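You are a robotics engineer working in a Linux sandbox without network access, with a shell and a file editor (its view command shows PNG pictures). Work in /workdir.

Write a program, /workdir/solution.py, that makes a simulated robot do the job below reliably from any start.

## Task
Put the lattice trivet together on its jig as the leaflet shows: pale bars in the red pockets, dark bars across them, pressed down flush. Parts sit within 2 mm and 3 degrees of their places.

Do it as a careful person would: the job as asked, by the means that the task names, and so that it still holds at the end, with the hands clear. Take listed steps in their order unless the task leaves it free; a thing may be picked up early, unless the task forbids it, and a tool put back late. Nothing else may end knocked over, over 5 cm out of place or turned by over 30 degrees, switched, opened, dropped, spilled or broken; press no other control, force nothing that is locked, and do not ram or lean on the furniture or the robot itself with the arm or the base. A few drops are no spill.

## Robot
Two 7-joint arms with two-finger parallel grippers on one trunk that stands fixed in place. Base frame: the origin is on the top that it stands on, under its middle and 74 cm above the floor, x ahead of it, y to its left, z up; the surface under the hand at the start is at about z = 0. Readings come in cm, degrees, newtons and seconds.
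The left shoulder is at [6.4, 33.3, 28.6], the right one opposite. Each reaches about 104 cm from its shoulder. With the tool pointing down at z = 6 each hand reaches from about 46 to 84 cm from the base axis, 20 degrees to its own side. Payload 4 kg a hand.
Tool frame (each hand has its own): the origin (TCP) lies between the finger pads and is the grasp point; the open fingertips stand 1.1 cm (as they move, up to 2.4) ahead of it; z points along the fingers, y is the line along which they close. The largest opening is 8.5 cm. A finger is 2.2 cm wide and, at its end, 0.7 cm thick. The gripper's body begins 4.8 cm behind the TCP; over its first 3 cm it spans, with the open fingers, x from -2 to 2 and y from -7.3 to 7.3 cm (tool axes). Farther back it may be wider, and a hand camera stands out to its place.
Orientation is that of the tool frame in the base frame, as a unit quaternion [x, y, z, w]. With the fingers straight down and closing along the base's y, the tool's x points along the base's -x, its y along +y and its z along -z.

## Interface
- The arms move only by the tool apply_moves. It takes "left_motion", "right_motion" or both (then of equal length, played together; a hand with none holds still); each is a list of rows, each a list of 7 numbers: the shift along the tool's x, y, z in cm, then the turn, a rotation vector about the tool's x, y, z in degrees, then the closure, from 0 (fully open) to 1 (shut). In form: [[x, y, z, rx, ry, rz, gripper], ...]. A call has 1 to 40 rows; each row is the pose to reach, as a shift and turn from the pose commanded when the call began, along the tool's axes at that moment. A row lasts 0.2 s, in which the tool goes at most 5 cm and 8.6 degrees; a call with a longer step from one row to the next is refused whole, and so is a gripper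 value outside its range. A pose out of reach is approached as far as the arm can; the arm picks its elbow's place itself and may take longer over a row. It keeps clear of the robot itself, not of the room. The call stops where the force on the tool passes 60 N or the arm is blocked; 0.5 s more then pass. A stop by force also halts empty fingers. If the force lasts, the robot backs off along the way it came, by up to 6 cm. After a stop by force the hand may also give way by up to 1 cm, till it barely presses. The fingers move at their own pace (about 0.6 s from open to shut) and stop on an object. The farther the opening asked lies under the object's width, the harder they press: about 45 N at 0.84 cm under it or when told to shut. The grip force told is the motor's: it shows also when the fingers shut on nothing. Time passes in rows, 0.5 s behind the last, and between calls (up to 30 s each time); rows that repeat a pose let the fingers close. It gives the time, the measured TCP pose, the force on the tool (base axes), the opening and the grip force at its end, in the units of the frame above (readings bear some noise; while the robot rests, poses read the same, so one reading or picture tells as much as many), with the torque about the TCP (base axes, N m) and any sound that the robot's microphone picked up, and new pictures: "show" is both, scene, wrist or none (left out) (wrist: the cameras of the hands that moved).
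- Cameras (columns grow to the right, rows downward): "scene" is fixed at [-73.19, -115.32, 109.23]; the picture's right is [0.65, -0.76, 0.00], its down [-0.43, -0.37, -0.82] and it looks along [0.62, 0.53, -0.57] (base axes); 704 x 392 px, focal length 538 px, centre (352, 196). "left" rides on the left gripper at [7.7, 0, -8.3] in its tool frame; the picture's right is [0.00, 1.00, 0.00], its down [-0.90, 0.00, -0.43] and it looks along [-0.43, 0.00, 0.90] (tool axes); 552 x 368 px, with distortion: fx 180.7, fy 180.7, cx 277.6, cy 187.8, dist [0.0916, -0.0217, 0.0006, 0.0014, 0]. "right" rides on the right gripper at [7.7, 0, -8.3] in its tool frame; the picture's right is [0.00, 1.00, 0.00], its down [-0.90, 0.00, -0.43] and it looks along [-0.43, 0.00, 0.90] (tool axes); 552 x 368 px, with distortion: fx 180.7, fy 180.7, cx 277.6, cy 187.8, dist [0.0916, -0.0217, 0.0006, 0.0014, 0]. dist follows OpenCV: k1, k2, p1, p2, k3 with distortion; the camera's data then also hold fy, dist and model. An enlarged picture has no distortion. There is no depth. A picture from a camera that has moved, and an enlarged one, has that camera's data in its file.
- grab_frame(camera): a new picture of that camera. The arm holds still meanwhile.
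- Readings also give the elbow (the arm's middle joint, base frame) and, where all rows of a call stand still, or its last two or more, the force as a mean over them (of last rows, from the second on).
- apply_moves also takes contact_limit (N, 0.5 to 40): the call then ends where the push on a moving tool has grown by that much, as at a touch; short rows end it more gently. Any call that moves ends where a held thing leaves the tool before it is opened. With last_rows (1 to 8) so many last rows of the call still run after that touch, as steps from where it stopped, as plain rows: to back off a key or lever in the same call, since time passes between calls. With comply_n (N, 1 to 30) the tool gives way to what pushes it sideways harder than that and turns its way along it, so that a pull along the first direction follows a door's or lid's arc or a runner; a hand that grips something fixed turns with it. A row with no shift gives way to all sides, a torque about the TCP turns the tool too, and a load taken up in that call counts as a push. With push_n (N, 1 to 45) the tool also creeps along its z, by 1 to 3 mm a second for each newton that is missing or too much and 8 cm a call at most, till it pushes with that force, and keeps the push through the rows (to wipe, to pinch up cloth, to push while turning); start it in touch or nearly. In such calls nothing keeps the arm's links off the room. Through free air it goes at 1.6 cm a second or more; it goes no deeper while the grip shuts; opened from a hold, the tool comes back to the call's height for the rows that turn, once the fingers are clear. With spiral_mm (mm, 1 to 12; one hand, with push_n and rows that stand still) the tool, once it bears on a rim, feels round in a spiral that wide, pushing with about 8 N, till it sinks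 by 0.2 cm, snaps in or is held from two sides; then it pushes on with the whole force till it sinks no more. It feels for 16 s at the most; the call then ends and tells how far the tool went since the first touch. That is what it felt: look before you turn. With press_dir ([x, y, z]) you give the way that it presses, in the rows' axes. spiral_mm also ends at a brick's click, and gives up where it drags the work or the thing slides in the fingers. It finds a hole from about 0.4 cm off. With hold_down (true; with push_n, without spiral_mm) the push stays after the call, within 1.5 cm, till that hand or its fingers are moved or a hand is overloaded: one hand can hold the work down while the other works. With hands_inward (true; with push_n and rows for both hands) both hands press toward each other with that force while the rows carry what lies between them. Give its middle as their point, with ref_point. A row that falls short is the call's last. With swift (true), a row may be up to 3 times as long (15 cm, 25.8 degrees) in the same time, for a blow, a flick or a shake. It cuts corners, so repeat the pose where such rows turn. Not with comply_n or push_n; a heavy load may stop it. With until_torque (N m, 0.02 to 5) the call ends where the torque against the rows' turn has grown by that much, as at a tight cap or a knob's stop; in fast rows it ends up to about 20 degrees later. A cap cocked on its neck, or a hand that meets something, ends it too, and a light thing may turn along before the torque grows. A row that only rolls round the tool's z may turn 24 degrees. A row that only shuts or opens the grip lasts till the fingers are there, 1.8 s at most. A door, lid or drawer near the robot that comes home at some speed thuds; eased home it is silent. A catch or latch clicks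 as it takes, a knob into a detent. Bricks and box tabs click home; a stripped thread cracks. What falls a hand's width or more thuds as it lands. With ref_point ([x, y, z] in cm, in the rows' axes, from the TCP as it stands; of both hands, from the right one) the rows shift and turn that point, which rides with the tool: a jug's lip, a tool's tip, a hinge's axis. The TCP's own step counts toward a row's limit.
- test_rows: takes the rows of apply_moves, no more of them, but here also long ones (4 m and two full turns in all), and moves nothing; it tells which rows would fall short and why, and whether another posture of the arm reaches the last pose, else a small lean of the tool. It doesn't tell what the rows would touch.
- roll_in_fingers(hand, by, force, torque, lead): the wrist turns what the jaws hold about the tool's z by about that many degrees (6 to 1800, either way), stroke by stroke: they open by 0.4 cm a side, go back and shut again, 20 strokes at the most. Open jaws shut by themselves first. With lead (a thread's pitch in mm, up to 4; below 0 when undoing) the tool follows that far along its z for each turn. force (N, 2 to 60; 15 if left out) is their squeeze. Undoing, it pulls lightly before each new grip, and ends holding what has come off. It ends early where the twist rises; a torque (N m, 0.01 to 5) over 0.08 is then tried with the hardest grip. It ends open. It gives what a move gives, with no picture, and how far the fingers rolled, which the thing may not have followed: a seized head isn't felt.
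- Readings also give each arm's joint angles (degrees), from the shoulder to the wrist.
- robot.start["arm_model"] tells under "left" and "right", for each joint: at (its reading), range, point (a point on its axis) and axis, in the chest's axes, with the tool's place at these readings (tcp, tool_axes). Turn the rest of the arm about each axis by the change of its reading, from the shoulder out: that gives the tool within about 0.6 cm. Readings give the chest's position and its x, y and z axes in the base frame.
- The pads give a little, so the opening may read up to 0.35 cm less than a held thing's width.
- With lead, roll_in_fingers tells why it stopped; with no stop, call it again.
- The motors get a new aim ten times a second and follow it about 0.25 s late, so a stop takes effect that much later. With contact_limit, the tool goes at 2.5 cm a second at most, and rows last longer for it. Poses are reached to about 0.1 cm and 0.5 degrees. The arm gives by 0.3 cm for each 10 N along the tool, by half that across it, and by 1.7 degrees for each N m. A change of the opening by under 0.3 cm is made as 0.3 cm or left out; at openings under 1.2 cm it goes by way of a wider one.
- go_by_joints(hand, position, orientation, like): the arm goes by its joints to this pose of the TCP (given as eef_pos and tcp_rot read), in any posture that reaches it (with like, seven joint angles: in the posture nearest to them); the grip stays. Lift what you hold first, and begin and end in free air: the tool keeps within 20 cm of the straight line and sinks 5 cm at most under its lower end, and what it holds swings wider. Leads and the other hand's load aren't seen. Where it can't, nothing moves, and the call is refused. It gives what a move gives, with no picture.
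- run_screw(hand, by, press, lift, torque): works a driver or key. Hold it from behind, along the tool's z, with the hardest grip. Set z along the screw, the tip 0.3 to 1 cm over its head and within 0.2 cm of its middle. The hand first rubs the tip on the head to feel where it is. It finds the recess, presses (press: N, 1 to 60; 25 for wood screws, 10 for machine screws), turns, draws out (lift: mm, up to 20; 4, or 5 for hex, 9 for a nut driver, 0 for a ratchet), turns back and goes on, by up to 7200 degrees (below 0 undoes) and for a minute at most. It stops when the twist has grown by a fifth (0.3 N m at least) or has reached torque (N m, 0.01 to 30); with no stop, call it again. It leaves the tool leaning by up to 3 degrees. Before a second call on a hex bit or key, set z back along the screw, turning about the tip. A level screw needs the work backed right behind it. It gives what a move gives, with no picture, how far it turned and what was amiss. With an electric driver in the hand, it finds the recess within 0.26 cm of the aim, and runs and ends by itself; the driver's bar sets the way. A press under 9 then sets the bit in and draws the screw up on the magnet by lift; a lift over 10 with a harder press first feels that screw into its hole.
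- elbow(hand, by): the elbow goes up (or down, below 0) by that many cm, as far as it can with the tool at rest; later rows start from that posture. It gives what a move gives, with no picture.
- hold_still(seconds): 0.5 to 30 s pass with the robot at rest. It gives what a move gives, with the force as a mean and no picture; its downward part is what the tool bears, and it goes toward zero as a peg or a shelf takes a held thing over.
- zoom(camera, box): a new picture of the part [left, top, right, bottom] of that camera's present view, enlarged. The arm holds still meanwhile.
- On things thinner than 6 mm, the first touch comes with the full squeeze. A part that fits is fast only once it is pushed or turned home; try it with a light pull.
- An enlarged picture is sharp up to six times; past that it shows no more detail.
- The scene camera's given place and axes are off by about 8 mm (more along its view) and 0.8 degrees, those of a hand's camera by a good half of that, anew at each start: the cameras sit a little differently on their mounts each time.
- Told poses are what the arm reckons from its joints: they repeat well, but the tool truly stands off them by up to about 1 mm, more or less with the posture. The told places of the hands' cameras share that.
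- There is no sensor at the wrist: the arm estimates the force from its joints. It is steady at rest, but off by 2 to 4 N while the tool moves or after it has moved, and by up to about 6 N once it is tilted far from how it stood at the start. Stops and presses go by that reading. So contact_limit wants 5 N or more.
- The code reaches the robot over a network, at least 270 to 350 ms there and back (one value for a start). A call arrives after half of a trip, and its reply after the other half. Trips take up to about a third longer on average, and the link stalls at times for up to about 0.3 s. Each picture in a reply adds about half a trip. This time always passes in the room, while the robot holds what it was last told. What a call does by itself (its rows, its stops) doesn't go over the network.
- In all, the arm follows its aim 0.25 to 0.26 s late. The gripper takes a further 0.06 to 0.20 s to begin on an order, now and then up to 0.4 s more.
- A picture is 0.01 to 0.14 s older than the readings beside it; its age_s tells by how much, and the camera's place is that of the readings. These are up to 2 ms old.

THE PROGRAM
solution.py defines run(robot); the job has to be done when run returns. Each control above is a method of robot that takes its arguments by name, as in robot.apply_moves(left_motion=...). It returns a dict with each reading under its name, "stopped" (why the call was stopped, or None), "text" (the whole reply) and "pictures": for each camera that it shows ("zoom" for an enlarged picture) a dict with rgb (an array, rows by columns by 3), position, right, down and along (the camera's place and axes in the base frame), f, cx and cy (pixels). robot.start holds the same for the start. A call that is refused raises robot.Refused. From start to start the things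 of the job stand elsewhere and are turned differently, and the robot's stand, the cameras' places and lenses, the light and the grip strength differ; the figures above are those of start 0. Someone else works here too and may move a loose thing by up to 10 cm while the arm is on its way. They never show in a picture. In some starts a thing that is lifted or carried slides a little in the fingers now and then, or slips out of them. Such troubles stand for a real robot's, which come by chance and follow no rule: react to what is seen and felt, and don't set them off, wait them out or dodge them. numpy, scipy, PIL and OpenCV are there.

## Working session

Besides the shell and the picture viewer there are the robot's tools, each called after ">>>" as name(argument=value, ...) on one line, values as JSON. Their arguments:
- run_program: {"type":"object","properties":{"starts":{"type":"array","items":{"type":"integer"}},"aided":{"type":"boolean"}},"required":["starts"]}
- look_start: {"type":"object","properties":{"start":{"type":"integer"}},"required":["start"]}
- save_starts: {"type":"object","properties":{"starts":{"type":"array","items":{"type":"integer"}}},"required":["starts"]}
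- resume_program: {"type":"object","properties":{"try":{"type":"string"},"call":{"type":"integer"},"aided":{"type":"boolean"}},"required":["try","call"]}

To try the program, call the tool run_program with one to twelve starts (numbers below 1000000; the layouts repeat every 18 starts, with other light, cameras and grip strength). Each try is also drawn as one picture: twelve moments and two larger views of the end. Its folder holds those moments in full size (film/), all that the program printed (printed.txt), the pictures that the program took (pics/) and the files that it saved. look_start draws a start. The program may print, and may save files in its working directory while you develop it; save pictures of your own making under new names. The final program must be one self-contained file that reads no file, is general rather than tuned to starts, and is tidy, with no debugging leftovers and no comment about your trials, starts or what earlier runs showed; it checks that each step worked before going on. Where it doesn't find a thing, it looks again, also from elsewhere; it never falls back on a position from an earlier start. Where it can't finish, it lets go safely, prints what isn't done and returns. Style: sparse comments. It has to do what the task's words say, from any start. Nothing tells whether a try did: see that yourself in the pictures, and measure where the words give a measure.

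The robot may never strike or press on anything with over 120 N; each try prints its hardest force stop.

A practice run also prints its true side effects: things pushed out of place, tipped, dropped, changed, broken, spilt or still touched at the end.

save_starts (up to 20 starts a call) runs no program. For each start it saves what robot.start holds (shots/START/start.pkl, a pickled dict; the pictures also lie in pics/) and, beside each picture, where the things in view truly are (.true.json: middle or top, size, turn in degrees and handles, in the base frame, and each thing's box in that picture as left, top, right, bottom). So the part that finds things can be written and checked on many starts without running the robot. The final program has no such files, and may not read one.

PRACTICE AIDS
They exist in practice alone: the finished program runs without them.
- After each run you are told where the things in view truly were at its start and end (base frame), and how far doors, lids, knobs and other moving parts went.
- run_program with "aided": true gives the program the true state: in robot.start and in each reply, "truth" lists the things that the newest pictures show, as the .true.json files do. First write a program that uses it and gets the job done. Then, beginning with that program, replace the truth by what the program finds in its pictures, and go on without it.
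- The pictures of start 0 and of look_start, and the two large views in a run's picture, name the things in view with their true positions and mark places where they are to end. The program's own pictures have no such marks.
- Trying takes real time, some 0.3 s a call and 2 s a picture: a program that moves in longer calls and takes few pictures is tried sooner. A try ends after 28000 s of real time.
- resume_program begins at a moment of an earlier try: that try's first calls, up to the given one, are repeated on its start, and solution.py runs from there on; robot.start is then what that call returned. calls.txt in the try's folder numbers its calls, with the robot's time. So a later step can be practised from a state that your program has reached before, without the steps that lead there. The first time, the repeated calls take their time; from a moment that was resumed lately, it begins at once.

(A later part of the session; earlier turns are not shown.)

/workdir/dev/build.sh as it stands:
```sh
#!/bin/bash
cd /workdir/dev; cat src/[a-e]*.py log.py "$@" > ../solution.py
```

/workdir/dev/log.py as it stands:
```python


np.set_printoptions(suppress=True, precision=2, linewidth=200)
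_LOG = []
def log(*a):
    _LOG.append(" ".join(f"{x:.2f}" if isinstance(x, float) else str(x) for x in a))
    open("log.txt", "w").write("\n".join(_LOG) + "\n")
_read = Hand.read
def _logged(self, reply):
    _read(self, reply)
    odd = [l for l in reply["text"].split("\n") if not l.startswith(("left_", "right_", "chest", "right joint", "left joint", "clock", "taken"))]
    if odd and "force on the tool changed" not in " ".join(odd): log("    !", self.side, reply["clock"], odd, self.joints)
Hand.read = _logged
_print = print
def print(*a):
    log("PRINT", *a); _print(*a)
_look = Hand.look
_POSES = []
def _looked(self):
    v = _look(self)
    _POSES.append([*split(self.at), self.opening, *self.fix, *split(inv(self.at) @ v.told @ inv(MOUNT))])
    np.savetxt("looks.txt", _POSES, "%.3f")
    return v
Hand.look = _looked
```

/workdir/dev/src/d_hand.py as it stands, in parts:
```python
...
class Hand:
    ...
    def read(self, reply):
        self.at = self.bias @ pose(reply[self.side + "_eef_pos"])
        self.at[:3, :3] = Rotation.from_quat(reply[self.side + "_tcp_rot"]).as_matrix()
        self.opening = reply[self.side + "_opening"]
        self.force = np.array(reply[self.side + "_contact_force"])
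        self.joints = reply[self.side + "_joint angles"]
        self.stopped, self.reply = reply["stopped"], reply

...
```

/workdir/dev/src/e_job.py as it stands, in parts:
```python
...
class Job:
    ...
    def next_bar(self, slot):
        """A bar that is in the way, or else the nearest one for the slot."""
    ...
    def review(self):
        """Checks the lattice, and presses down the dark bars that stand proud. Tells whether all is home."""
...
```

```bash
cd /workdir; cat dev/src/e_job.py
```

```text
POSTS = np.array([(0, 0), SHOULDER, (SHOULDER[0], -SHOULDER[1])])
PARK, LOOKOUT = downward((32, 56, 42), 100), downward((36, -12, 40), 0)
CARRY = BOARD + PLATE + HEIGHT + 1.5 + HEIGHT / 2
HOVER = 0.5
HOLDS = [(cost + abs(lean) / 4, flip, offset, lean) for flip in FLIPS for lean in (0, 7, -7, 14, -14)
         for cost, offset in ((0, 0), (1.4, 4.2), (1.4, -4.2), (2, 1), (2, -1), (2, 2.1), (2, -2.1))]
STATIONS = [(0, 0), (24, 0), (-24, 0), (12, 18), (-12, 18), (38, 0), (-38, 0), (20, -12), (-20, -12)]


class Setback(Exception):
    """A step went wrong in a way that a fresh look may mend."""


def grasp(T, flip, offset, lean, depth):
    """The tool's pose for taking a bar that far off its middle, leaning along it, the tips that far down its sides."""
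    U, _, tall = upright(T)
    lift = 1.1 * abs(np.sin(np.radians(lean)))
    return U @ flip @ pose((offset, 0, tall / 2 - 0.7)) @ rolled(180) @ pose(turn=(0, lean, 0)) \
        @ pose((0, 0, depth - 0.7 - lift - TIP))


def fingers(tool, inner, outer):
    """Points in the room that the fingertips take up, between two openings."""
    y = np.linspace(inner / 2, outer / 2 + 0.7, 4)
    grid = np.meshgrid(np.linspace(-1.1, 1.1, 5), np.r_[y, -y], TIP - np.arange(4) * 0.8)
    return apply(tool, np.stack(grid, -1).reshape(-1, 3))


class Hunt:
    """The odds of where a bar's way in lies, along and across it from where it was seen."""

    def __init__(self):
        self.x, self.y = np.meshgrid(np.arange(-20, 21) * 0.02, np.arange(-10, 11) * 0.02)
        self.odds = (1 + (self.x / 0.1) ** 2) ** -1.5 * (1 + (self.y / 0.06) ** 2) ** -2

    def best(self):
        cell = cv2.GaussianBlur(self.odds, (0, 0), 1.5).argmax()
        return pose((self.x.flat[cell], self.y.flat[cell], 0))

    def failed(self, miss, dark):
        """A dark bar sinks half way when it is right in one direction only."""
        along = ramp(abs(self.x - miss[0]), 0.07, 0.02)
        across = ramp(abs(self.y - miss[1]) + 0.12 * abs(miss[5]), 0.1, 0.04)
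        neither = (1 - along) * (1 - across)
        chance = 1 - along * across if not dark else neither if abs(miss[2]) > 1.5 else 1 - along * across - neither
        self.odds *= chance + 0.15


class Job:
    def __init__(self, robot):
        self.robot, self.left, self.right = robot, Hand(robot, "left"), Hand(robot, "right")
        self.jig = self.board = None
        self.loose, self.placed = [], {}
        self.held = self.hold = None

    # Looking

    def ground(self):
        return [(GROUND, self.jig), (JIG, self.jig)]

    def bars(self, but=None):
        return [(bar.shape, bar.T) for bar in self.loose + list(self.placed.values()) if bar is not but]

    def solids(self, but=None):
        return self.ground() + self.bars(but)

    def find_jig(self):
        right = self.right
        for x, y in ((0, 0), (0, 25), (4, -30), (14, 0), (-8, 8)):
            right.travel(pose((x, y, 0)) @ LOOKOUT, 0, SPAN)
            views = [right.look()]
            jig = spot_jig(views[0])
            if jig is None:
                continue
            for twist, distance, slant in ((85, 22, 20), (30, 22, 34), (-25, 21, 15), (-85, 24, 30)):
                views.append(right.peer(jig[:3, 3], right.bearing(jig[:3, 3]) + twist, distance, slant))
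            score, jig = calibrate(views, jig)
            log("jig", score, split(jig), right.fix)
            if score > 0.75:
                self.jig = face_board(views[0], jig)
                self.board = board_tint(views, self.jig)
                return views
        return None

    def look_round(self, centre, distance=30, slant=24):
        target = np.array([*centre[:2], 2.5])
        for post in POSTS[1:]:
            away = target[:2] - post
            target[:2] = post + away * max(1, 23 / np.linalg.norm(away))
        yaws = sorted((-45, 0, 45), key=lambda yaw: yaw * swing(self.right.aim)[1], reverse=True)
        return [self.right.peer(target, yaw, distance, slant) for yaw in yaws]

    def note_bars(self, views, centre):
        """Replaces what is known of the loose bars round a point by what these views show."""
        self.loose = [bar for bar in self.loose if np.linalg.norm(bar.T[:2, 3] - centre[:2]) > 16]
        for dark in (False, True):
            self.loose += find_bars(views, dark, self.board, centre, self.ground(), list(self.placed.values()) + self.loose)
        log("bars", centre.round(), len(self.loose), *["\n      " + str(b) + str(split(upright(b.T)[0]).round(1)) + f" {roll_of(b.T):.0f}" for b in self.loose])

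    def take_stock(self, spot):
        """Looks from further places, the nearest to the spot first, till all eight bars are accounted for."""
        stations = [apply(self.jig, (*station, 0)) for station in STATIONS]
        for centre in sorted(stations, key=lambda centre: np.linalg.norm(centre[:2] - spot[:2])):
            if len(self.loose) + len(self.placed) >= len(SLOTS):
                break
            self.note_bars(self.look_round(centre), centre)

    def inspect(self):
        """Measures the placed bars, and gives for each slot how high its ends stand. Strays count as loose again."""
        views = self.look_round(self.jig[:3, 3], 23, 30)
        self.jig = fit(views, JIG, self.jig, [0.2, 0.2, 0.05, 0.05, 0.05, 0.5], (0.4, 0.2, 0.1), self.bars())
        proud = {}
        for slot, bar in self.placed.items():
            bar.T = self.jig @ slot_pose(*slot)
        for slot, bar in list(self.placed.items()):
            home, solids, ends = bar.T, self.solids(bar), bar.spine()[[0, -1]]
            options = [fit(views, bar.shape, raised(home, dz) @ pose(turn=(0, pitch, 0)), [0.1, 0.1, 0.2, 1, 1, 0.5],
                           (0.3, 0.2, 0.1, 0.1), solids) for dz, pitch in ((0, 0), (0.25, 1.5), (0.25, -1.5), (0.6, 0))]
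            bar.T = max(options, key=lambda T: evidence(views, bar.shape, T, solids))
            off = (bar.spine()[[0, -1]] - ends) @ self.jig[:3, :3]
            log("inspect", slot, off.round(2).tolist(), support(views, bar.shape, bar.T, solids))
            if support(views, bar.shape, bar.T, solids) < 0.5 or np.abs(off[:, :2]).max() > 0.2 or \
                    (not bar.dark and off[:, 2].max() > 0.25):
                del self.placed[slot]
            else:
                proud[slot] = off[:, 2]
        return proud, views

    # Planning

    def effort(self, tool):
        """A cost for a tool pose: near the arm's own shoulder, near a stop of the wrist, the camera near a post."""
        span = np.linalg.norm(apply(tool, (0, 0, -31)) - (6, -33, 28.6))
        eye = apply(tool, MOUNT[:3, 3])
        twist = abs(self.right.twist(tool))
        return 8 * max(0, 26 - span) + max(0, twist - 90) / 25 + 20 * (twist > 160) \
            + 0.5 * np.maximum(0, 15 - np.linalg.norm(POSTS - eye[:2], axis=1)).sum() \
            + max(0, -16 - apply(inv(self.jig), eye)[1])

    def free(self, points, margin, but=None):
        return not any(shape.holds(T, points, margin).any() for shape, T in self.solids(but))

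    def on_jig(self, bar):
        return (np.abs(apply(inv(self.jig), bar.spine())[:, :2]) < (11.8, 11)).all(1).any()

    def next_bar(self, slot):
        """A bar that is in the way, or else the nearest one for the slot."""
        def distance(bar):
            return np.linalg.norm(bar.T[:2, 3] - self.jig[:2, 3])
        bar = min(filter(self.on_jig, self.loose), key=distance, default=None) \
            or min((bar for bar in self.loose if bar.fits(slot)), key=distance, default=None)
        for _ in range(3):
            bar = next((other for other in self.loose if bar and other is not bar and other.lies_on(bar)), bar)
        return bar

    def seat(self, slot, hold, yaw=0):
        """The cost and the bar's pose for seating it with this hold, from a tool heading; None if the hold won't do."""
        options = []
        below = [(JIG, self.jig)] + [(bar.shape, bar.T) for bar in self.placed.values()]
        for flip in FLIPS:
            T = self.jig @ slot_pose(*slot) @ flip
            tool = T @ inv(hold)
            depth = T[2, 3] + HEIGHT / 2 - apply(tool, (0, 0, TIP))[2]
            tips = fingers(tool, WIDTH + 0.4, 2.4)
            if tool[2, 2] < -0.9 and depth > 0.6 and not any(shape.holds(S, tips, 0.03).any() for shape, S in below):
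                options.append((self.effort(tool) + abs(wrap(swing(tool)[1] - yaw)) / 200, T))
        return min(options, key=lambda option: option[0], default=None)

    def plan_grasp(self, bar, slot):
        """The best way to take the bar, as arguments of grasp(), and the opening to come with."""
        _, across, tall = upright(bar.T)
        options = []
        for cost, *how in HOLDS:
            for extra, depth, play in ((0, tall - 0.4, 2), (1, tall - 0.4, 1.1), (3, 0.85, 2), (4, 0.85, 1.1), (9, 0.3, 2)):
                tool = grasp(bar.T, *how, depth)
                if self.free(fingers(tool, across + 0.5, across + play), 0.2 if depth > 0.5 else 0.05, bar):
                    seat = self.seat(slot, inv(tool) @ squared(bar.T), swing(tool)[1])
                    options.append((cost + extra + self.effort(tool) + (seat[0] if seat else 15), (*how, depth), across + play))
                    break
        for _, how, gap in sorted(options, key=lambda option: option[0])[:12]:
            tool = grasp(bar.T, *how)
            self.right.gap = gap
            if self.right.reaches(*self.way_to(raised(tool, 7)), tool):
                log("plan", str(bar), split(upright(bar.T)[0]), roll_of(bar.T), how[1:], gap, "twist", self.right.twist(tool))
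                return how, gap
        raise Setback(f"there is no way to take the {bar}")

    def way_to(self, tool):
        """A path for the empty hand that does its turning over the jig."""
        here = self.right.aim
        path = [raised(here, max(0, 12 - here[2, 3]))]
        if abs(wrap(swing(tool)[1] - swing(here)[1])) > 30:
            hub = (self.jig[:3, 3] + tool[:3, 3]) / 2
            path.append(downward((max(hub[0], 28), hub[1], 15), swing(tool)[1]))
        return path + [tool]

    def way_out(self, tool):
        """A path for the held bar that turns only where it swings clear of the posts."""
        here = self.right.aim
        for t in np.linspace(0, 1, 21):
            step = (tool[:3, 3] - here[:3, 3]) * t
            middle = (here @ self.hold)[:3, 3] + step
            if np.linalg.norm(POSTS - middle[:2], axis=1).min() > LONG / 2 + 7 and apply(inv(self.jig), middle)[1] > -9:
                break
        return [pose(step) @ here, tool]

    # Handling

    def pick(self, bar, slot):
        right = self.right
        how, gap = self.plan_grasp(bar, slot)
        if not right.move(*self.way_to(raised(grasp(bar.T, *how), 7)), gap=gap):
            raise Setback("the way to the bar is barred")
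        for height, along in ((how[3] + 0.7, 0.3), (0, 0.05)):
            view = right.look()
            T = fit([view], bar.shape, bar.T, [along, 0.3, 0.005, 0.01, 0.01, 2], (0.6, 0.4, 0.2, 0.1), self.solids(bar))
            T = slide(view, bar.shape, T, self.solids(bar))
            log("  sight", split(inv(bar.T) @ T), support([view], bar.shape, T, self.solids(bar)))
            if support([view], bar.shape, T, self.solids(bar)) < 0.6 or np.linalg.norm((T - bar.T)[:3, 3]) > 1:
                raise Setback(f"the {bar} is no longer where it was")
            bar.T, tool = T, grasp(T, *how)
            if height:
                arrived = right.move(raised(tool, height))
            else:
                arrived = right.move(raised(tool, how[3] + 0.5), tool, step=0.4, contact_limit=8)
            if not arrived and np.linalg.norm(right.at[:3, 3] - tool[:3, 3]) > 0.25:
                raise Setback("the fingers met something")
        right.grip(0)
        if not WIDTH - 0.4 < right.opening < 2.5:
            raise Setback("the fingers shut on no bar")
        self.loose.remove(bar)
        off = split(inv(right.at) @ tool)
        self.held, self.hold = bar, nudge(pose(), off * (1, 0, 1, 0, 1, 0)) @ inv(tool) @ squared(bar.T)
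        self.carry(raised(right.aim, max(2.5, CARRY - bar.spine()[:, 2].min())), step=2)
        self.measure(right.look(), True)

    def carry(self, *path, **options):
        arrived = self.right.move(*path, **options)
        self.check_grip()
        if not arrived:
            raise Setback("the bar can't be carried there")

    def check_grip(self):
        if self.right.opening < WIDTH - 0.45 or "left the tool" in (self.right.stopped or ""):
            bar, self.held = self.held, None
            raise Setback(f"the {bar} slipped from the fingers")

    def measure(self, view, any_roll=False):
        """The held bar's pose in this view. `hold` follows it only where the bar has moved in the fingers."""
        self.check_grip()
        shape, guess = self.held.shape, view.tool @ self.hold
        T = fit([view], shape, guess, [0.08, 0.1, 0.06, 0.5, 0.3, 0.5], (0.3, 0.15, 0.1, 0.06))
        if np.linalg.norm((T - guess)[:3, 3]) > 0.15:
            T = fit([view], shape, T, [0.15, 0.1, 0.15, 0.5, 1, 0.5], (0.15, 0.1, 0.06))
            self.hold = inv(view.tool) @ T
        starts = [guess @ rolled(roll) for roll in (90, 180, 270) if any_roll]
        if support([view], shape, T) < 0.8:
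            pivot = apply(view.tool, (0, 0, TIP - 0.7))
            starts += [pose(pivot + guess[:3, 0] * shift + view.tool[:3, 2] * sink, view.tool[:3, 1] * pitch) @ pose(-pivot) @ guess
                       for shift in (0, 0.7, -0.7, 1.5, -1.5) for sink in (0, 0.5) for pitch in (0, 5, -5, 11, -11)]
        others = [fit([view], shape, start, [0.5, 0.2, 0.3, 1, 3, 0.7], (0.5, 0.3, 0.15, 0.1, 0.06)) for start in starts]
        seen = slide(view, shape, max([T] + others, key=lambda S: evidence([view], shape, S) + 6 * (S is T)))
        log("  hold", split(inv(guess) @ seen), support([view], shape, seen), "" if seen is T else "MOVED")
        if support([view], shape, seen) < 0.55:
            raise Setback("the bar isn't seen in the fingers")
        if seen is not T:
            self.hold = inv(view.tool) @ seen
        return seen

    def held_frame(self):
        """In the tool's frame: a frame along the held bar with z towards the hand, and the bar's size along z."""
        U, _, tall = upright(rolled(180) @ self.hold)
        return rolled(180) @ U, tall

    def turn_over(self, slot):
        """The left hand takes the bar by its end and rolls it, and the right takes it anew."""
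        left, right, bar = self.left, self.right, self.held
        slope = pose((33, -2, 22), (45, 0, 0)) @ flat((0, 0, 0), 90)
        middle = slope @ pose((-bar.length / 2, 0, 0))
        tools = [middle @ flip @ inv(self.held_frame()[0]) for flip in FLIPS]
        tool = min(tools, key=lambda T: self.effort(T) + 10 * (apply(inv(slope), T[:3, 3])[0] > -7))
        self.carry(*self.way_out(downward((*tool[:2, 3], 15), swing(tool)[1])), tool)
        seen = self.measure(right.look())
        end = upright(inv(slope) @ seen)[0]
        end = slope @ min((end @ flip for flip in FLIPS), key=lambda T: -T[0, 0]) @ pose((bar.length / 2, 0, 0))
        pinch = end @ pose((TIP - 1.8, 0, 0)) @ pose(turn=(0, -90, 0)) @ flat((0, 0, 0), -90)
        options = []
        for roll in (90, 180, 270):
            turned = end @ rolled(roll) @ inv(end)
            for cost, flip, offset, lean in HOLDS:
                again = middle @ grasp(inv(middle) @ turned @ seen, flip, offset, lean, HEIGHT - 0.4)
                seat = self.seat(slot, inv(again) @ turned @ seen, swing(again)[1])
                if seat and again[:3, 0] @ tool[:3, 0] > 0 and apply(inv(end), again[:3, 3])[0] < -5.5:
                    options.append((cost + seat[0], turned, again))
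        if not options:
            raise Setback("no new hold fits the jig")
        _, turned, again = min(options, key=lambda option: option[0])
        back = pose((0, 0, -9))
        if not (left.move(pinch @ back, gap=4) and left.move(pinch, step=1, contact_limit=10)):
            raise Setback("the left hand can't get at the bar")
        left.grip(0)
        if left.opening < WIDTH - 0.45:
            raise Setback("the left hand missed the bar")
        right.grip(4.5)
        self.held = None
        left.move(turned @ pinch)
        right.move(again, step=1)
        right.grip(0)
        self.held, self.hold = bar, inv(again) @ turned @ seen
        self.check_grip()
        self.stow_left()
        self.measure(right.look(), True)
        self.carry(downward((*right.aim[:2, 3], 15), swing(right.aim)[1]))

    def stow_left(self):
        left = self.left
        if np.linalg.norm(left.aim[:3, 3] - PARK[:3, 3]) > 5:
            left.grip(4)
            left.move(left.aim @ pose((0, 0, -9)))
            left.travel(PARK, 0)

    def sight_seat(self, slot, flip):
        """From one picture: the held bar's place, how far it is off that place, and the tool's pose in the bar's frame."""
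        view = self.right.look()
        seen = self.measure(view)
        if self.seat(slot, self.hold) is None:
            raise Setback("the bar has slid in the fingers")
        held = [(self.held.shape, seen)]
        base = fit([view], JIG, self.jig, [0.08, 0.08, 0.04, 0.1, 0.1, 0.2], (0.25, 0.15, 0.1, 0.05), self.bars() + held)
        if support([view], JIG, base, self.bars() + held) < 0.5:
            raise Setback("the jig isn't where it was")
        if self.held.dark:
            solids = [(JIG, base)] + held + [(bar.shape, bar.T) for bar in self.placed.values() if bar.dark]
            base = fit([view], PALE, base, [0.06, 0.06, 0.02, 0.1, 0.1, 0.2], (0.15, 0.1, 0.05), solids)
        home = base @ slot_pose(*slot) @ flip
        log("  base", split(inv(self.jig) @ base), "miss", split(inv(home) @ seen))
        return home, split(inv(home) @ seen), inv(seen) @ view.tool

    def place(self, slot):
        right, bar, hunt = self.right, self.held, Hunt()
        rim = HEIGHT if bar.dark else RIM
        _, home = self.seat(slot, self.hold, swing(right.aim)[1])
        flip = inv(self.jig @ slot_pose(*slot)) @ home
        self.carry(*self.way_out(raised(home, CARRY - home[2, 3]) @ inv(self.hold)))
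        home, _, grip = self.sight_seat(slot, flip)
        self.carry(raised(home, rim + HOVER) @ grip, step=1)
        home, _, grip = self.sight_seat(slot, flip)
        for _ in range(14):
            tool = home @ hunt.best() @ grip
            right.move(raised(tool, rim + HOVER), raised(tool, -0.4), step=0.15, contact_limit=8)
            self.check_grip()
            log("  down", hunt.best()[:2, 3], split(inv(home) @ right.at @ inv(grip)), right.force)
            if bar.dark and right.at[2, 3] < tool[2, 3] + 0.6:
                right.move(raised(tool, -0.9), step=0.15, contact_limit=15)
                log("  pressed", right.at[2, 3] - tool[2, 3], right.force)
            short = right.at[2, 3] - tool[2, 3]
            if short < 0.25:
                # Pushed into the same corner of their pockets, the pale bars lie in line for the dark ones.
                corner = self.jig[:3, :3] @ (0.1, 0.1, 0) * (not bar.dark)
                right.move(pose(corner) @ raised(tool, short))
                log("  corner", (right.at[:3, 3] - tool[:3, 3]) @ self.jig[:3, :3], right.force)
                right.grip(2.4)
                self.held, self.placed[slot] = None, Bar(bar.dark, bar.length, home)
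                right.move(raised(right.aim, 7), step=2)
                return
            if short > rim + 0.35:
                raise Setback(f"something is in the {bar}'s way")
            home, miss, grip = self.sight_seat(slot, flip)
            hunt.failed(miss, bar.dark)
            self.carry(raised(right.aim, rim + HOVER - short), step=0.5)
        raise Setback(f"the {bar} won't go in")

    def press(self, slot, ends):
        """Presses a dark bar down at its outer crossings with the shut fingertips, the higher end first."""
        right, bar = self.right, self.placed[slot]
        for _, x in sorted(zip(-ends, (ROWS[0], ROWS[-1]))):
            top = apply(self.jig @ slot_pose(*slot), (x, 0, -HEIGHT / 2))
            tool = min((downward(top + (0, 0, TIP), heading(bar.T) + turn) for turn in (0, 180)), key=self.effort)
            if right.travel(raised(tool, 2), 10, 0):
                right.move(raised(tool, -1), step=0.2, contact_limit=20)
                log("  press", right.at[2, 3] - tool[2, 3], right.force)
                right.move(raised(tool, 3))

    def set_down(self):
        """Lays the held bar on a free part of the board."""
        right, bar = self.right, self.held
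        U, tall = self.held_frame()
        others = np.concatenate([other.spine()[:, :2] for other in self.loose] + [POSTS[:1]])

        def cost(T):
            room = np.linalg.norm(Bar(bar.dark, bar.length, T).spine()[:, None, :2] - others, axis=2).min()
            return self.effort(T @ inv(U)) + 10 * max(0, 4.5 - room) + np.linalg.norm((T - right.aim)[:2, 3]) / 20

        spot = min((self.jig @ flat((side * u, v, tall / 2 - PLATE), yaw)
                    for side in (-1, 1) for u in np.arange(17, 33) for v in (0, 4, -4) for yaw in (90, -90)), key=cost)
        tool = spot @ inv(U)
        lowest = Bar(bar.dark, bar.length, right.aim @ self.hold).spine()[:, 2].min()
        self.carry(raised(right.aim, max(0, CARRY + 0.5 - lowest)), step=2)
        self.carry(*self.way_out(raised(tool, CARRY + 0.5 - spot[2, 3])))
        right.move(raised(tool, -0.5), step=0.4, contact_limit=8)
        self.check_grip()
        bar.T = spot @ inv(U) @ self.hold
        log("  set down", split(inv(tool) @ right.at), split(bar.T))
        self.loose.append(bar)
        self.held = None
        self.withdraw()

    def withdraw(self):
        right = self.right
        right.grip(max(right.opening + 1, 2.4))
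        right.move(raised(right.aim, max(0, 12 - right.aim[2, 3])), step=2)

    def let_go(self):
        """Puts down what is held, and gets both hands clear."""
        self.stow_left()
        if self.held:
            try:
                return self.set_down()
            except Setback:
                if self.held:
                    self.right.move(raised(self.right.aim, -self.right.aim[2, 3]), step=0.4, contact_limit=8)
        self.held = None
        self.withdraw()

    # The job

    def straighten(self):
        right = self.right
        if abs(right.joints[2]) > 40:
            right.raise_elbow()
        if right.wound_up():
            right.move(raised(right.aim, max(0, 36 - right.aim[2, 3])))
            right.unwind(LOOKOUT)
        log("posture", right.joints)

    def prepare(self):
        for hand, goal in ((self.left, PARK), (self.right, LOOKOUT)):
            hand.move(pose((-6, 0, 5)) @ hand.aim)
            hand.travel(goal, 0)
            if hand.wound_up():
                hand.unwind(goal)
        views = self.find_jig()
        if views is None:
            return False
        ends = [apply(self.jig, (u, 0, 0)) for u in (-24, 24)]
        rounds = [self.look_round(centre) for centre in ends]
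        _, self.jig = calibrate(views + rounds[0] + rounds[1], self.jig)
        log("jig", _, split(self.jig), self.right.fix)
        for centre, seen in zip(ends, rounds):
            self.note_bars(seen, centre)
        self.take_stock(self.jig[:3, 3])
        return True

    def review(self):
        """Checks the lattice, and presses down the dark bars that stand proud. Tells whether all is home."""
        for _ in range(3):
            proud, views = self.inspect()
            if len(self.loose) + len(self.placed) < len(SLOTS):
                self.note_bars(views, self.jig[:3, 3])
                self.take_stock(self.jig[:3, 3])
                return False
            proud = {slot: ends for slot, ends in proud.items() if slot[0] and ends.max() > 0.12}
            if not proud:
                return True
            for slot, ends in proud.items():
                self.press(slot, ends)
        return False

    def fetch(self, bar, slot):
        """Puts the bar into the slot, or else aside."""
        self.pick(bar, slot)
        wanted = bar.fits(slot) and not any(map(self.on_jig, self.loose))
        if wanted and (slot_pose(*slot) @ inv(self.hold))[2, 2] > -0.5:
            self.turn_over(slot)
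        if wanted and self.seat(slot, self.hold):
            self.place(slot)
        else:
            self.set_down()

    def recover(self, bar):
        spot = self.right.aim[:3, 3]
        self.let_go()
        self.straighten()
        if bar in self.loose:
            spot = bar.T[:3, 3]
        self.note_bars(self.look_round(spot), spot)
        if self.placed:
            self.review()
        self.take_stock(spot)

    def build(self):
        """Gives what is left undone."""
        if not self.prepare():
            return "the jig wasn't found"
        for _ in range(24):
            slot = next((slot for slot in SLOTS if slot not in self.placed), None)
            if slot is None:
                return "the dark bars aren't all flush"
            self.straighten()
            bar = self.next_bar(slot)
            if bar is None:
                return f"no {Bar(slot[0], slot_length(slot[1]), None)} was found; {len(self.placed)} of 8 bars are in"
            try:
                self.fetch(bar, slot)
            except Setback as setback:
                print("Setback:", setback)
                self.recover(bar)
                continue
            if slot in self.placed and len(self.placed) in (4, 8) and self.review() and len(self.placed) == 8:
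                return None
        return f"only {len(self.placed)} of 8 bars are in"


def run(robot):
    job = Job(robot)
    undone = job.build()
    job.right.travel(raised(job.right.aim, 6), 15)
    print("Not done: " + undone if undone else "The trivet is put together.")
```

```bash
cd /workdir; cat dev/src/d_hand.py; cat dev/src/b_view.py
```

```text
def swing(T):
    """Splits a tool's orientation into its lean from straight down (a rotation vector) and its heading."""
    z = T[:3, 2]
    axis = np.cross((0, 0, -1), z)
    lean = axis / (np.linalg.norm(axis) + 1e-12) * np.degrees(np.arctan2(np.linalg.norm(axis), -z[2]))
    return lean, heading(pose(turn=-lean) @ T)


class Hand:
    """One arm; `aim` is the pose last commanded, `at` the pose last read. `bias` keeps both in line with its camera."""

    def __init__(self, robot, side):
        self.robot, self.side = robot, side
        self.sign = 1 if side == "right" else -1
        self.fix, self.bias = np.zeros(6), pose()
        self.read(robot.start)
        self.aim, self.gap = self.at, self.opening

    def read(self, reply):
        self.at = self.bias @ pose(reply[self.side + "_eef_pos"])
        self.at[:3, :3] = Rotation.from_quat(reply[self.side + "_tcp_rot"]).as_matrix()
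        self.opening = reply[self.side + "_opening"]
        self.force = np.array(reply[self.side + "_contact_force"])
        self.joints = reply[self.side + "_joint angles"]
        self.stopped, self.reply = reply["stopped"], reply

    def bearing(self, p):
        return np.degrees(np.arctan2(p[1] + self.sign * SHOULDER[1], p[0] - SHOULDER[0]))

    def twist(self, T):
        """About the angle that the last joint needs for this pose."""
        return wrap(swing(T)[1] - self.bearing(T[:3, 3]))

    def poses(self, path, step):
        """Cuts a path into rows' poses, turning the way round that keeps the last joint off its stop."""
        out, A = [], self.aim
        wrist = self.sign * self.joints[6]
        twist = wrist + wrap(self.twist(A) - wrist)
        for B in path:
            (lean_a, yaw), (lean_b, _) = swing(A), swing(B)
            a, b = A[:3, 3], B[:3, 3]
            turn = self.twist(B) - twist + self.bearing(b) - self.bearing(a)
            n = int(np.ceil(max(np.linalg.norm(b - a) / step, (abs(turn) + np.linalg.norm(lean_b - lean_a)) / 8, 1e-9)))
            for t in np.arange(1, n + 1) / n:
                out.append(pose(a + t * (b - a), lean_a + t * (lean_b - lean_a)) @ downward((0, 0, 0), yaw + t * turn))
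            A, twist = B, self.twist(B)
        return out

    def rows(self, poses):
        rows, last = [], np.zeros(3)
        for T in poses:
            row = split(inv(self.aim) @ T)
            other = row[3:] * (1 - 360 / max(np.linalg.norm(row[3:]), 1e-6))
            last = min((row[3:], other), key=lambda turn: np.linalg.norm(turn - last))
            rows.append([*row[:3].tolist(), *last.tolist(), float(np.clip(1 - self.gap / SPAN, 0, 1))])
        return {self.side + "_motion": rows}

    def reaches(self, *path):
        poses = self.poses(path, 4.0)
        poses = poses[::-1][::len(poses) // 40 + 1][::-1]
        return "fall short" not in self.robot.test_rows(**self.rows(poses))["text"]

    def move(self, *path, gap=None, step=4.0, settle=1, **options):
        """Goes through the poses in straight lines. Tells whether it got there without a stop."""
        self.gap = self.gap if gap is None else gap
        poses = self.poses(path, step) + [path[-1]] * settle
        while poses:
            n = 1
            while n < min(40, len(poses)) and np.linalg.norm(split(inv(self.aim) @ poses[n])[3:]) < 170:
                n += 1
            self.read(self.robot.apply_moves(**self.rows(poses[:n]), **options))
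            self.aim, poses = poses[n - 1], poses[n:]
            if self.stopped or self.side + " hand out of reach" in self.reply["text"]:
                self.aim = self.at
                return False
        return True

    def travel(self, T, height, gap=None):
        """Rises to that height, if lower, and goes to T; tries once more with the elbow raised."""
        for _ in range(2):
            if self.move(raised(self.aim, max(0, height - self.aim[2, 3])), T, gap=gap):
                return True
            self.raise_elbow()
        return False

    def raise_elbow(self):
        try:
            self.read(self.robot.elbow(hand=self.side, by=30))
        except self.robot.Refused:
            return
        self.aim = self.at

    def wound_up(self):
        return abs(self.joints[2]) > 75 or abs(self.sign * self.joints[0] - self.bearing(self.at[:3, 3])) > 75

    def unwind(self, T):
        """Goes to T in the plain posture, elbow up. Only for free air."""
        like = [self.sign * self.bearing(T[:3, 3]), 10, 0, 80, 0, 90, self.sign * self.twist(T)]
        try:
            self.read(self.robot.go_by_joints(hand=self.side, position=T[:3, 3].tolist(), like=[float(q) for q in like],
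                                              orientation=Rotation.from_matrix(T[:3, :3]).as_quat().tolist()))
        except self.robot.Refused:
            return
        self.aim = self.at

    def grip(self, gap):
        return self.move(self.aim, gap=gap, settle=2)

    def look(self):
        view = View(self.robot.grab_frame(camera=self.side)["pictures"][self.side], self.fix, self.opening)
        step = pose(0.25 * (view.tool - self.at)[:3, 3])
        self.bias, self.at, self.aim = step @ self.bias, step @ self.at, step @ self.aim
        return view

    def peer(self, target, yaw, distance, slant):
        """Looks at a point from that side and distance, at that slant from the vertical."""
        T = downward((0, 0, 0), yaw) @ pose(turn=(0, 9.5 - slant, 0))
        T[:3, 3] = target - apply(T @ MOUNT, distance * np.array([0, -0.276, 0.961]))
        self.travel(T, 12, SPAN)
        return self.look()


class View:
    """A hand camera's picture. `fix` is the camera's offset on its mount, shared by all its pictures."""

    def __init__(self, picture, fix, opening):
        self.rgb = picture["rgb"].astype(np.float32)
        self.f, self.centre, self.dist = picture["f"], np.array([picture["cx"], picture["cy"]]) - 0.5, picture["dist"]
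        self.told = pose(picture["position"])
        axes = np.array([picture["right"], picture["down"], picture["along"]]).T
        self.told[:3, :3] = Rotation.from_matrix(axes).as_matrix()
        self.fix, self.tool = fix, self.told @ inv(MOUNT)
        w = opening / 2
        jaw = np.array([[(-1.25, w - 0.05, -3), (1.25, w + 1.1, 2.5)], [(-1.6, w - 0.05, -5), (1.6, 7.5, -1.7)],
                        [(-2.4, w - 0.05, -9), (2.4, 7.5, -3.2)]])
        self.gripper = Shape([*jaw, *np.sort(jaw * (1, -1, 1), 1), [(-2.4, -7.5, -9), (0.9, 7.5, -4.6)]])
        mix = np.array([[1, 1, 1], [2.4, 0, -2.4], [1.5, -3, 1.5]], np.float32) / 3
        self.opponent = cv2.transform(self.rgb, mix)

    def camera(self):
        return nudge(self.told, self.fix)

    def project(self, X, camera=None):
        C = self.camera() if camera is None else camera
        c = (X - C[:3, 3]) @ C[:3, :3]
        depth = np.maximum(c[..., 2], 1e-3)
        x, y = c[..., 0] / depth, c[..., 1] / depth
        r2 = x * x + y * y
        k1, k2, p1, p2, k3 = self.dist
        k = np.where(r2 < 3, 1 + r2 * (k1 + r2 * (k2 + r2 * k3)), 3)
        r2 = np.minimum(r2, 3)
        x, y = x * k + np.clip(2 * p1 * x * y + p2 * (r2 + 2 * x * x), -1, 1), \
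            y * k + np.clip(p1 * (r2 + 2 * y * y) + 2 * p2 * x * y, -1, 1)
        return np.clip(np.stack([x, y], -1) * self.f + self.centre, -9999, 9999)

    def inside(self, uv, margin=2):
        return ((uv > margin) & (uv < np.array(self.rgb.shape[1::-1]) - 1 - margin)).all(-1)

    def clear(self, solids=()):
        """A mask of the pixels that the gripper and these solids leave free."""
        mask = np.ones(self.rgb.shape[:2], np.float32)
        for shape, T in [*solids, (self.gripper, self.tool)]:
            for box in shape.boxes:
                uv = self.project(apply(T, np.stack(np.meshgrid(*np.linspace(*box, 4).T), -1).reshape(-1, 3)))
                uv = uv[self.inside(uv, -150)]
                if len(uv):
                    cv2.fillConvexPoly(mask, cv2.convexHull(uv.astype(np.int32)), 0)
        return mask

    def hidden(self, X, solids):
        eye, out = self.camera()[:3, 3], np.zeros(len(X), bool)
        for shape, T in [*solids, (self.gripper, self.tool)]:
            back = inv(T)
            start = apply(back, X)[:, None]
            ray = apply(back, eye) - start + 1e-9
            a, b = (shape.boxes[:, 0] + 0.01 - start) / ray, (shape.boxes[:, 1] - 0.01 - start) / ray
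            enter, leave = np.minimum(a, b).max(2), np.maximum(a, b).min(2)
            out |= ((enter < leave) & (leave > 0) & (enter < 1)).any(1)
        return out


def sample(image, uv):
    shape = uv.shape[:-1]
    grid = uv.reshape(shape[0], -1, 2).astype(np.float32)
    return cv2.remap(image, grid, None, cv2.INTER_LINEAR, borderMode=cv2.BORDER_REPLICATE).reshape(shape + image.shape[2:])


class Outline:
    """The points of a shape's outline that a view should show, and the picture's edges found next to them."""

    def __init__(self, view, shape, T, reach, solids=(), creases=False):
        self.view = view
        eye = apply(inv(T), view.camera()[:3, 3])
        X, along, n1, n2 = shape.edges.transpose(1, 0, 2)
        ray = eye - X
        distance = np.linalg.norm(ray, axis=1)
        f1, f2 = (ray * n1).sum(1) / distance, (ray * n2).sum(1) / distance
        keep = (np.maximum(f1, f2) > 0.02) & ((np.minimum(f1, f2) <= 0.02) | creases)
        keep &= (abs(along[:, 0]) > 0.5) | (abs(np.where(abs(n1[:, 0]) < 0.5, f1, f2)) > 0.15)
        if shape is JIG:
            keep &= f1 > f2
        keep &= view.inside(view.project(apply(T, X)), 4)
        out = np.cross(along, ray)
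        out *= (np.sign((out * (n1 + n2)).sum(1)) / np.linalg.norm(out, axis=1))[:, None]
        for margin, others in ((0.04, [(shape, T)]), (0.2, solids), (-0.12, solids)):
            keep[keep] = ~view.hidden(apply(T, (X + margin * out)[keep]), others)
        self.X = X = X[keep]
        self.uv, self.normal, self.weight, self.miss = np.zeros((0, 2)), np.zeros((0, 2)), np.zeros(0), np.zeros(0)
        if not keep.any():
            return
        uv, ahead, beside = (view.project(apply(T, X + 0.02 * d)) for d in (0, along[keep], out[keep]))
        t = ahead - uv
        t /= np.linalg.norm(t, axis=1)[:, None] + 1e-9
        n = t[:, ::-1] * (1, -1)
        scale = ((beside - uv) * n).sum(1) / 0.02
        self.normal = n = n * np.sign(scale)[:, None]
        self.scale = np.abs(scale) + 1e-6
        radius = np.maximum(reach * self.scale, 1.5)[:, None]
        s = np.arange(-np.ceil(radius.max()) - 3, np.ceil(radius.max()) + 3.1, 0.5)
        strip = uv[:, None, None] + n[:, None, None] * s[:, None, None] + t[:, None, None] * np.array([[-1.3], [0], [1.3]])
        profile = sample(view.opponent, strip).mean(2)
        change = np.linalg.norm(profile[:, 2:] - profile[:, :-2], axis=2)
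        s, i = s[1:-1], np.arange(len(X))
        peaks = (change >= np.roll(change, 1, 1)) & (change >= np.roll(change, -1, 1)) & (np.abs(s) <= radius)
        merit = np.sqrt(change) * peaks * (1 - 0.5 * (s / radius) ** 2)
        k = np.clip(merit.argmax(1), 3, len(s) - 4)
        near = k[:, None] + np.arange(-3, 4)
        mass = np.maximum(change[i[:, None], near] - 0.6 * change[i, k][:, None], 0) + 1e-9
        self.miss = (mass * s[near]).sum(1) / mass.sum(1)
        self.uv = uv + n * self.miss[:, None]
        contrast = change[i, k] / (profile[i, k + 1, 0] + 60)
        self.weight = np.clip((contrast - 0.02) / 0.03, 0, 1) * (merit.max(1) > 0)

    def residuals(self, T, camera=None):
        return ((self.view.project(apply(T, self.X), camera) - self.uv) * self.normal).sum(1)

    def support(self):
        return self.weight * np.exp(-0.5 * (self.miss / 0.8) ** 2)


def solve(residuals, outlines, x, sigma, reach, trust=1.0):
    """Robust Gauss-Newton steps; the unknowns x have a zero-mean prior of width sigma."""
    sigma = np.asarray(sigma, float)
    spread = max(0.5, 0.3 * reach * np.median(np.concatenate([o.scale for o in outlines])))
    weight = np.concatenate([o.weight for o in outlines]) * trust / max(spread, 1.0) ** 2
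    r = np.concatenate(residuals(x))
    J = np.array([(np.concatenate(residuals(x + 1e-4 * e)) - r) / 1e-4 for e in np.eye(len(x))]).T
    step = np.zeros(len(x))
    for width in (3 * spread, spread, spread, spread):
        w = weight / (1 + ((r + J @ step) / width) ** 2)
        step = -np.linalg.solve((J.T * w) @ J + np.diag(sigma ** -2.0), (J.T * w) @ r + x / sigma ** 2)
    return x + step


def fit(views, shape, T, sigma, reaches, solids=()):
    """Moves T, within sigma along and about its own axes, till the shape's outline lies on the pictures' edges."""
    d = np.zeros(6)
    for reach in reaches:
        found = [o for o in (Outline(v, shape, nudge(T, d), reach, solids) for v in views) if len(o.X)]
        if found:
            d = solve(lambda x: [o.residuals(nudge(T, x)) for o in found], found, d, sigma, reach)
    return nudge(T, d)


def support(views, shape, T, solids=()):
    """The share of the shape's outline that the pictures show at T."""
    votes = np.concatenate([Outline(v, shape, T, 0, solids).support() for v in views])
    return votes.sum() / max(len(votes), 20)


def evidence(views, shape, T, solids=()):
    """Edges seen minus edges missed, inner ones included: tells which way up a bar is."""
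    return sum((Outline(v, shape, T, 0, solids, True).support() - 0.5).sum() for v in views)


def slide(view, shape, T, solids=()):
    """T, unless the view shows the bar shifted along its length."""
    shifted = [fit([view], shape, T @ pose((x, 0, 0)), [0.3, 0.03, 0.02, 0.1, 0.1, 0.2], (0.3, 0.15, 0.1), solids)
               for x in np.arange(-3, 3.1, 0.3)]
    shifted = [S for S in shifted if np.linalg.norm((S - T)[:3, 3]) > 0.12]
    return max([T] + shifted, key=lambda S: evidence([view], shape, S, solids) + 2 * (S is T))


def calibrate(views, jig):
    """Finds the camera's offset on its mount, and the jig, from views of the jig."""
    fix, best = views[0].fix, (0, jig, np.zeros(6))
    sigma = [0.5, 0.5, 1.2] + [0.7] * 3 + [2, 2, 0.05, 0.03, 0.03, 5]
    for depth in (0, 1.5, -1.5, 3, -3):
        x = np.zeros(12)
        x[2] = depth
        for reach in (2, 1.5, 1, 1, 0.6, 0.6, 0.4, 0.25, 0.15, 0.1, 0.1):
            fix[:] = x[:6]
            found = [o for o in (Outline(v, JIG, nudge(jig, x[6:]), reach) for v in views) if len(o.X)]
            if found:
                x = solve(lambda y: [o.residuals(nudge(jig, y[6:]), nudge(o.view.told, y)) for o in found],
                          found, x, sigma, reach, 0.3)
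        fix[:] = x[:6]
        score = support(views, JIG, nudge(jig, x[6:]))
        if score > best[0]:
            best = score, nudge(jig, x[6:]), x[:6]
        if score > 0.85:
            break
    fix[:] = best[2]
    return best[:2]
```

```bash
cd /workdir; cat dev/src/c_find.py
```

```text
class Plan:
    """A level grid of square cells, round a point, onto which pictures are projected."""

    def __init__(self, centre, radius, cell):
        steps = np.arange(-radius, radius + cell / 2, cell)
        self.xy, self.cell = np.stack(np.meshgrid(steps, steps), -1) + centre[:2], cell

    def paint(self, view, image, mask, z):
        uv = view.project(np.dstack([self.xy, np.full(self.xy.shape[:2], z)]))
        return sample(image, uv), sample(mask, uv) * view.inside(uv)

    def kernel(self, yaw, boxes):
        """Weights that average over boxes (x, y, half length, half width), turned by yaw."""
        steps = np.arange(-int(18 / self.cell), int(18 / self.cell) + 1) * self.cell
        u, v = np.moveaxis(np.stack(np.meshgrid(steps, steps), -1) @ flat((0, 0, 0), yaw)[:2, :2], -1, 0)
        half = self.cell / 2
        weights = sum(ramp(abs(u - x), a + half, a - half) * ramp(abs(v - y), b + half, b - half) for x, y, a, b in boxes)
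        return weights / weights.sum()

    @staticmethod
    def match(image, kernel):
        return cv2.filter2D(image.astype(np.float32), -1, kernel.astype(np.float32), borderType=cv2.BORDER_CONSTANT)


def tint(rgb):
    """Warmth, redness and brightness, as logarithms."""
    r, g, b = np.moveaxis(np.log(rgb + 8), -1, 0)
    return np.stack([r - b, r - 2 * g + b, (r + g + b) / 3], -1)


def ramp(x, a, b):
    return np.clip((x - a) / (b - a), 0, 1)


def spot_jig(view):
    """Roughly the jig's pose, from the pattern of its ochre plate and eight red pockets."""
    plan = Plan(view.tool[:3, 3], 60, 0.5)
    colours, seen = plan.paint(view, tint(view.rgb), view.clear(), BOARD + PLATE + RIM / 2)
    warmth, redness = colours[..., 0], colours[..., 1]
    red = ramp(redness, -0.05, 0.2) * ramp(warmth, 0.3, 0.5) * seen
    ochre = ramp(redness, 0, -0.12) * ramp(warmth, 0.25, 0.45) * seen
    pockets = [(s * slot_length(row) / 2, row, 0.9, 1.4) for row in ROWS for s in (-1, 1)]
    around = [(s * 13.3, 0, 1, 11) for s in (-1, 1)] + [(0, s * 12.5, 12, 1) for s in (-1, 1)]
    best = (0.04, None)
    for yaw in range(0, 180, 3):
        plate = plan.kernel(yaw, [(0, 0, 7, 10)]) - plan.kernel(yaw, around)
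        score = plan.match(red, plan.kernel(yaw, pockets)) * plan.match(ochre, plate)
        cell = np.unravel_index(score.argmax(), score.shape)
        if score[cell] > best[0]:
            best = score[cell], flat((*plan.xy[cell], BOARD + PLATE), yaw)
    return best[1]


def face_board(view, jig):
    """The jig's pose, turned so that the board's wider margin lies on its -y side."""
    def warmth(T):
        X = apply(T, [(u, -17, -PLATE) for u in range(-30, 31, 2)])
        uv = view.project(X)
        return np.median(np.where(view.inside(uv) & ~view.hidden(X, []), sample(tint(view.rgb), uv[None])[0, :, 0], 0))
    return min((jig @ flip for flip in FLIPS), key=warmth)


def board_tint(views, jig):
    X = apply(jig, [(s * u, v, -PLATE) for s in (-1, 1) for u in range(14, 33, 2) for v in range(-12, 13, 2)])
    seen = [sample(tint(v.rgb), v.project(X)[None])[0, v.inside(v.project(X)) & ~v.hidden(X, [(JIG, jig)])] for v in views]
    seen = np.concatenate(seen)
    return np.median(seen[seen[:, 0] < np.percentile(seen[:, 0], 70)], 0)


def wood(view, dark, board):
    """How much each pixel looks like the pale or the dark wood, given the board's tint."""
    warmth, redness, _ = np.moveaxis(tint(cv2.GaussianBlur(view.rgb, (0, 0), 0.7)) - board.astype(np.float32), -1, 0)
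    if dark:
        return ramp(warmth, 0.35, 0.5) * ramp(redness, 0.01, 0.05) * ramp(redness, 0.27, 0.2)
    return ramp(warmth, 0.3, 0.37) * ramp(warmth, 0.8, 0.7) * ramp(redness, 0.02, -0.01) * ramp(redness, -0.14, -0.11)


class Bar:
    def __init__(self, dark, length, T):
        self.dark, self.length, self.T, self.shape = dark, length, T, BARS[length]

    def __str__(self):
        return f"{'long' if self.length == LONG else 'short'} {'dark' if self.dark else 'pale'} bar"

    def spine(self):
        return apply(self.T, np.outer(np.linspace(-0.5, 0.5, 31), (self.length, 0, 0)))

    def fits(self, slot):
        return (self.dark, self.length) == (slot[0], slot_length(slot[1]))

    def overlaps(self, other):
        return (np.linalg.norm(self.spine()[:, None] - other.spine(), axis=2).min(1) < 1.25).mean() > 0.4

    def lies_on(self, other):
        apart = self.spine()[:, None] - other.spine()
        return ((np.linalg.norm(apart[..., :2], axis=2) < 1.2) & (apart[..., 2] > 0.7)).any()


def strips(views, dark, board, centre, known):
    """Guesses for bars besides the known ones, the likeliest first: strips of wood colour of the right length."""
    plan = Plan(centre, 30, 0.3)
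    maps = [(view, wood(view, dark, board), view.clear([(bar.shape, bar.T) for bar in known if bar.dark == dark])) for view in views]
    layers = {}
    for z in (0.9, 2.3, 3.8, 5.3):
        painted = [plan.paint(*source, z) for source in maps]
        layers[z] = sum(image * seen for image, seen in painted) / np.maximum(sum(seen for _, seen in painted), 1)
    best, which = np.zeros(plan.xy.shape[:2]), np.zeros(plan.xy.shape[:2] + (3,))
    for length in BARS:
        flanks = [(0, s * 2.2, length / 2, 0.4) for s in (-1, 1)]
        ends = [(s * (length / 2 + 1.1), 0, 0.6, 0.5) for s in (-1, 1)]
        for yaw in range(0, 180, 3):
            kernel = plan.kernel(yaw, [(0, 0, length / 2, 0.5)]) - 0.5 * plan.kernel(yaw, flanks) - 0.3 * plan.kernel(yaw, ends)
            for z, layer in layers.items():
                score = plan.match(layer, kernel)
                which[score > best] = length, yaw, z
                best = np.maximum(best, score)
    guesses = []
    while best.max() > 0.45 and len(guesses) < 12:
        cell = np.unravel_index(best.argmax(), best.shape)
        length, yaw, z = which[cell]
        guesses.append(Bar(dark, length, flat((*plan.xy[cell], z), yaw)))
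        local = (plan.xy - plan.xy[cell]) @ guesses[-1].T[:2, :2]
        parallel = np.abs(wrap(2 * (which[..., 1] - yaw))) < 30
        best[parallel & (np.abs(local[..., 0]) < 12) & (np.abs(local[..., 1]) < 1.3)] = 0
    return guesses


def roll_of(T):
    return np.degrees(np.arctan2(T[2, 1], T[2, 2]))


def upright(T):
    """A bar's frame with its roll taken out, and the bar's size across and up in that frame."""
    c, s = np.abs(rolled(roll_of(T))[1, 1:3])
    return T @ rolled(-roll_of(T)), c * WIDTH + s * HEIGHT, s * WIDTH + c * HEIGHT


def squared(T):
    """The bar rolled till one of its faces looks up."""
    return T @ rolled(90 * round(roll_of(T) / 90) - roll_of(T))


def levelled(T):
    """Lays a bar that is nearly flat on the table, the board or the plate exactly so; None for any other."""
    U, _, tall = upright(squared(T))
    for floor in (0, BOARD, BOARD + PLATE):
        if abs(U[2, 0]) < 0.02 and abs(split(inv(T) @ squared(T))[3]) < 9 and abs(U[2, 3] - tall / 2 - floor) < 0.3:
            return flat((*U[:2, 3], floor + tall / 2), heading(U)) @ inv(U) @ squared(T)
    return None


def shown(views, bar, solids):
    """Whether the views show the bar's outline, and both its ends."""
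    outlines = [Outline(view, bar.shape, bar.T, 0, solids) for view in views]
    x, votes = np.concatenate([o.X[:, 0] for o in outlines]), np.concatenate([o.support() for o in outlines])
    ends = [votes[side * x > bar.length / 2 - 0.01] for side in (-1, 1)]
    return votes.sum() > 0.62 * len(votes) and all(end.sum() > max(1.5, 0.35 * len(end)) for end in ends) \
        and evidence(views, bar.shape, bar.T, solids) > 50


def best_fit(views, dark, starts, sigma, solids):
    fits = [Bar(dark, length, fit(views, BARS[length], T, sigma, (0.7, 0.5, 0.35, 0.2, 0.12, 0.1), solids)) for length, T in starts]
    return max(fits, key=lambda bar: evidence(views, bar.shape, bar.T, solids))


def lying_square(views, guess, solids):
    starts = [(guess.length, guess.T @ rolled(roll)) for roll in (0, 90, 180, 270)]
    return best_fit(views, guess.dark, starts, [0.5, 0.5, 0.5, 2, 3, 3], solids)


def lying_askew(views, guess, solids):
    """Searches slope, length and roll in turn."""
    bar, sigma = guess, [0.5, 0.5, 0.7, 12, 4, 3]
    starts = [(bar.length, raised(bar.T, dz) @ pose(turn=(0, pitch, 0)) @ rolled(roll))
              for dz in (-0.6, 0.6) for pitch in (0, 6, -6, 12, -12) for roll in (0, 45)]
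    bar = best_fit(views, guess.dark, starts, sigma, solids)
    for _ in range(2):
        bar = best_fit(views, guess.dark, [(bar.length, bar.T @ rolled(roll)) for roll in range(0, 360, 45)], sigma, solids)
        if shown(views, bar, solids):
            break
        starts = [(length, bar.T @ pose((x, 0, 0))) for length in BARS for x in np.arange(-4, 5) * 0.8]
        bar = best_fit(views, guess.dark, starts, sigma, solids)
    return bar


def find_bars(views, dark, board, centre, ground, known):
    """The bars of one colour round a point, besides the known ones, each with the way that it lies."""
    bars, searches = list(known), [(lying_square, 28, 12), (lying_askew, 19, 3)]
    while searches and sum(bar.dark == dark for bar in bars) < len(ROWS):
        search, radius, most = searches.pop(0)
        guesses = strips(views, dark, board, centre, bars)
        for guess in [guess for guess in guesses if np.linalg.norm(guess.T[:2, 3] - centre[:2]) < radius][:most]:
            if any(guess.overlaps(other) for other in bars):
                continue
            solids = ground + [(other.shape, other.T) for other in bars]
            bar = search(views, guess, solids)
            level = levelled(bar.T)
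            if shown(views, bar, solids) and not any(bar.overlaps(other) for other in bars):
                if level is not None or search is lying_askew:
                    bars.append(Bar(dark, bar.length, bar.T if level is None else level))
                if search is lying_askew:
                    searches.append((search, radius, most))
                    break
    return bars[len(known):]
```

```bash
cd /workdir; python - <<'E'
import re
p='dev/src/e_job.py'; s=open(p).read()
s=s.replace('''            bar = self.next_bar(slot)
            if bar is None:
                return f"no''','''            if self.next_bar(slot) is None:
                self.loose = []
                self.review()
                continue
            bar = self.next_bar(slot)
            if bar is None:
                return f"no''') if False else s
open(p,'w').write(s)
E
dev/build.sh; python -c "import solution"; ls runs | tail -3
```

```text
013_start17
014_start17
015_start17
```

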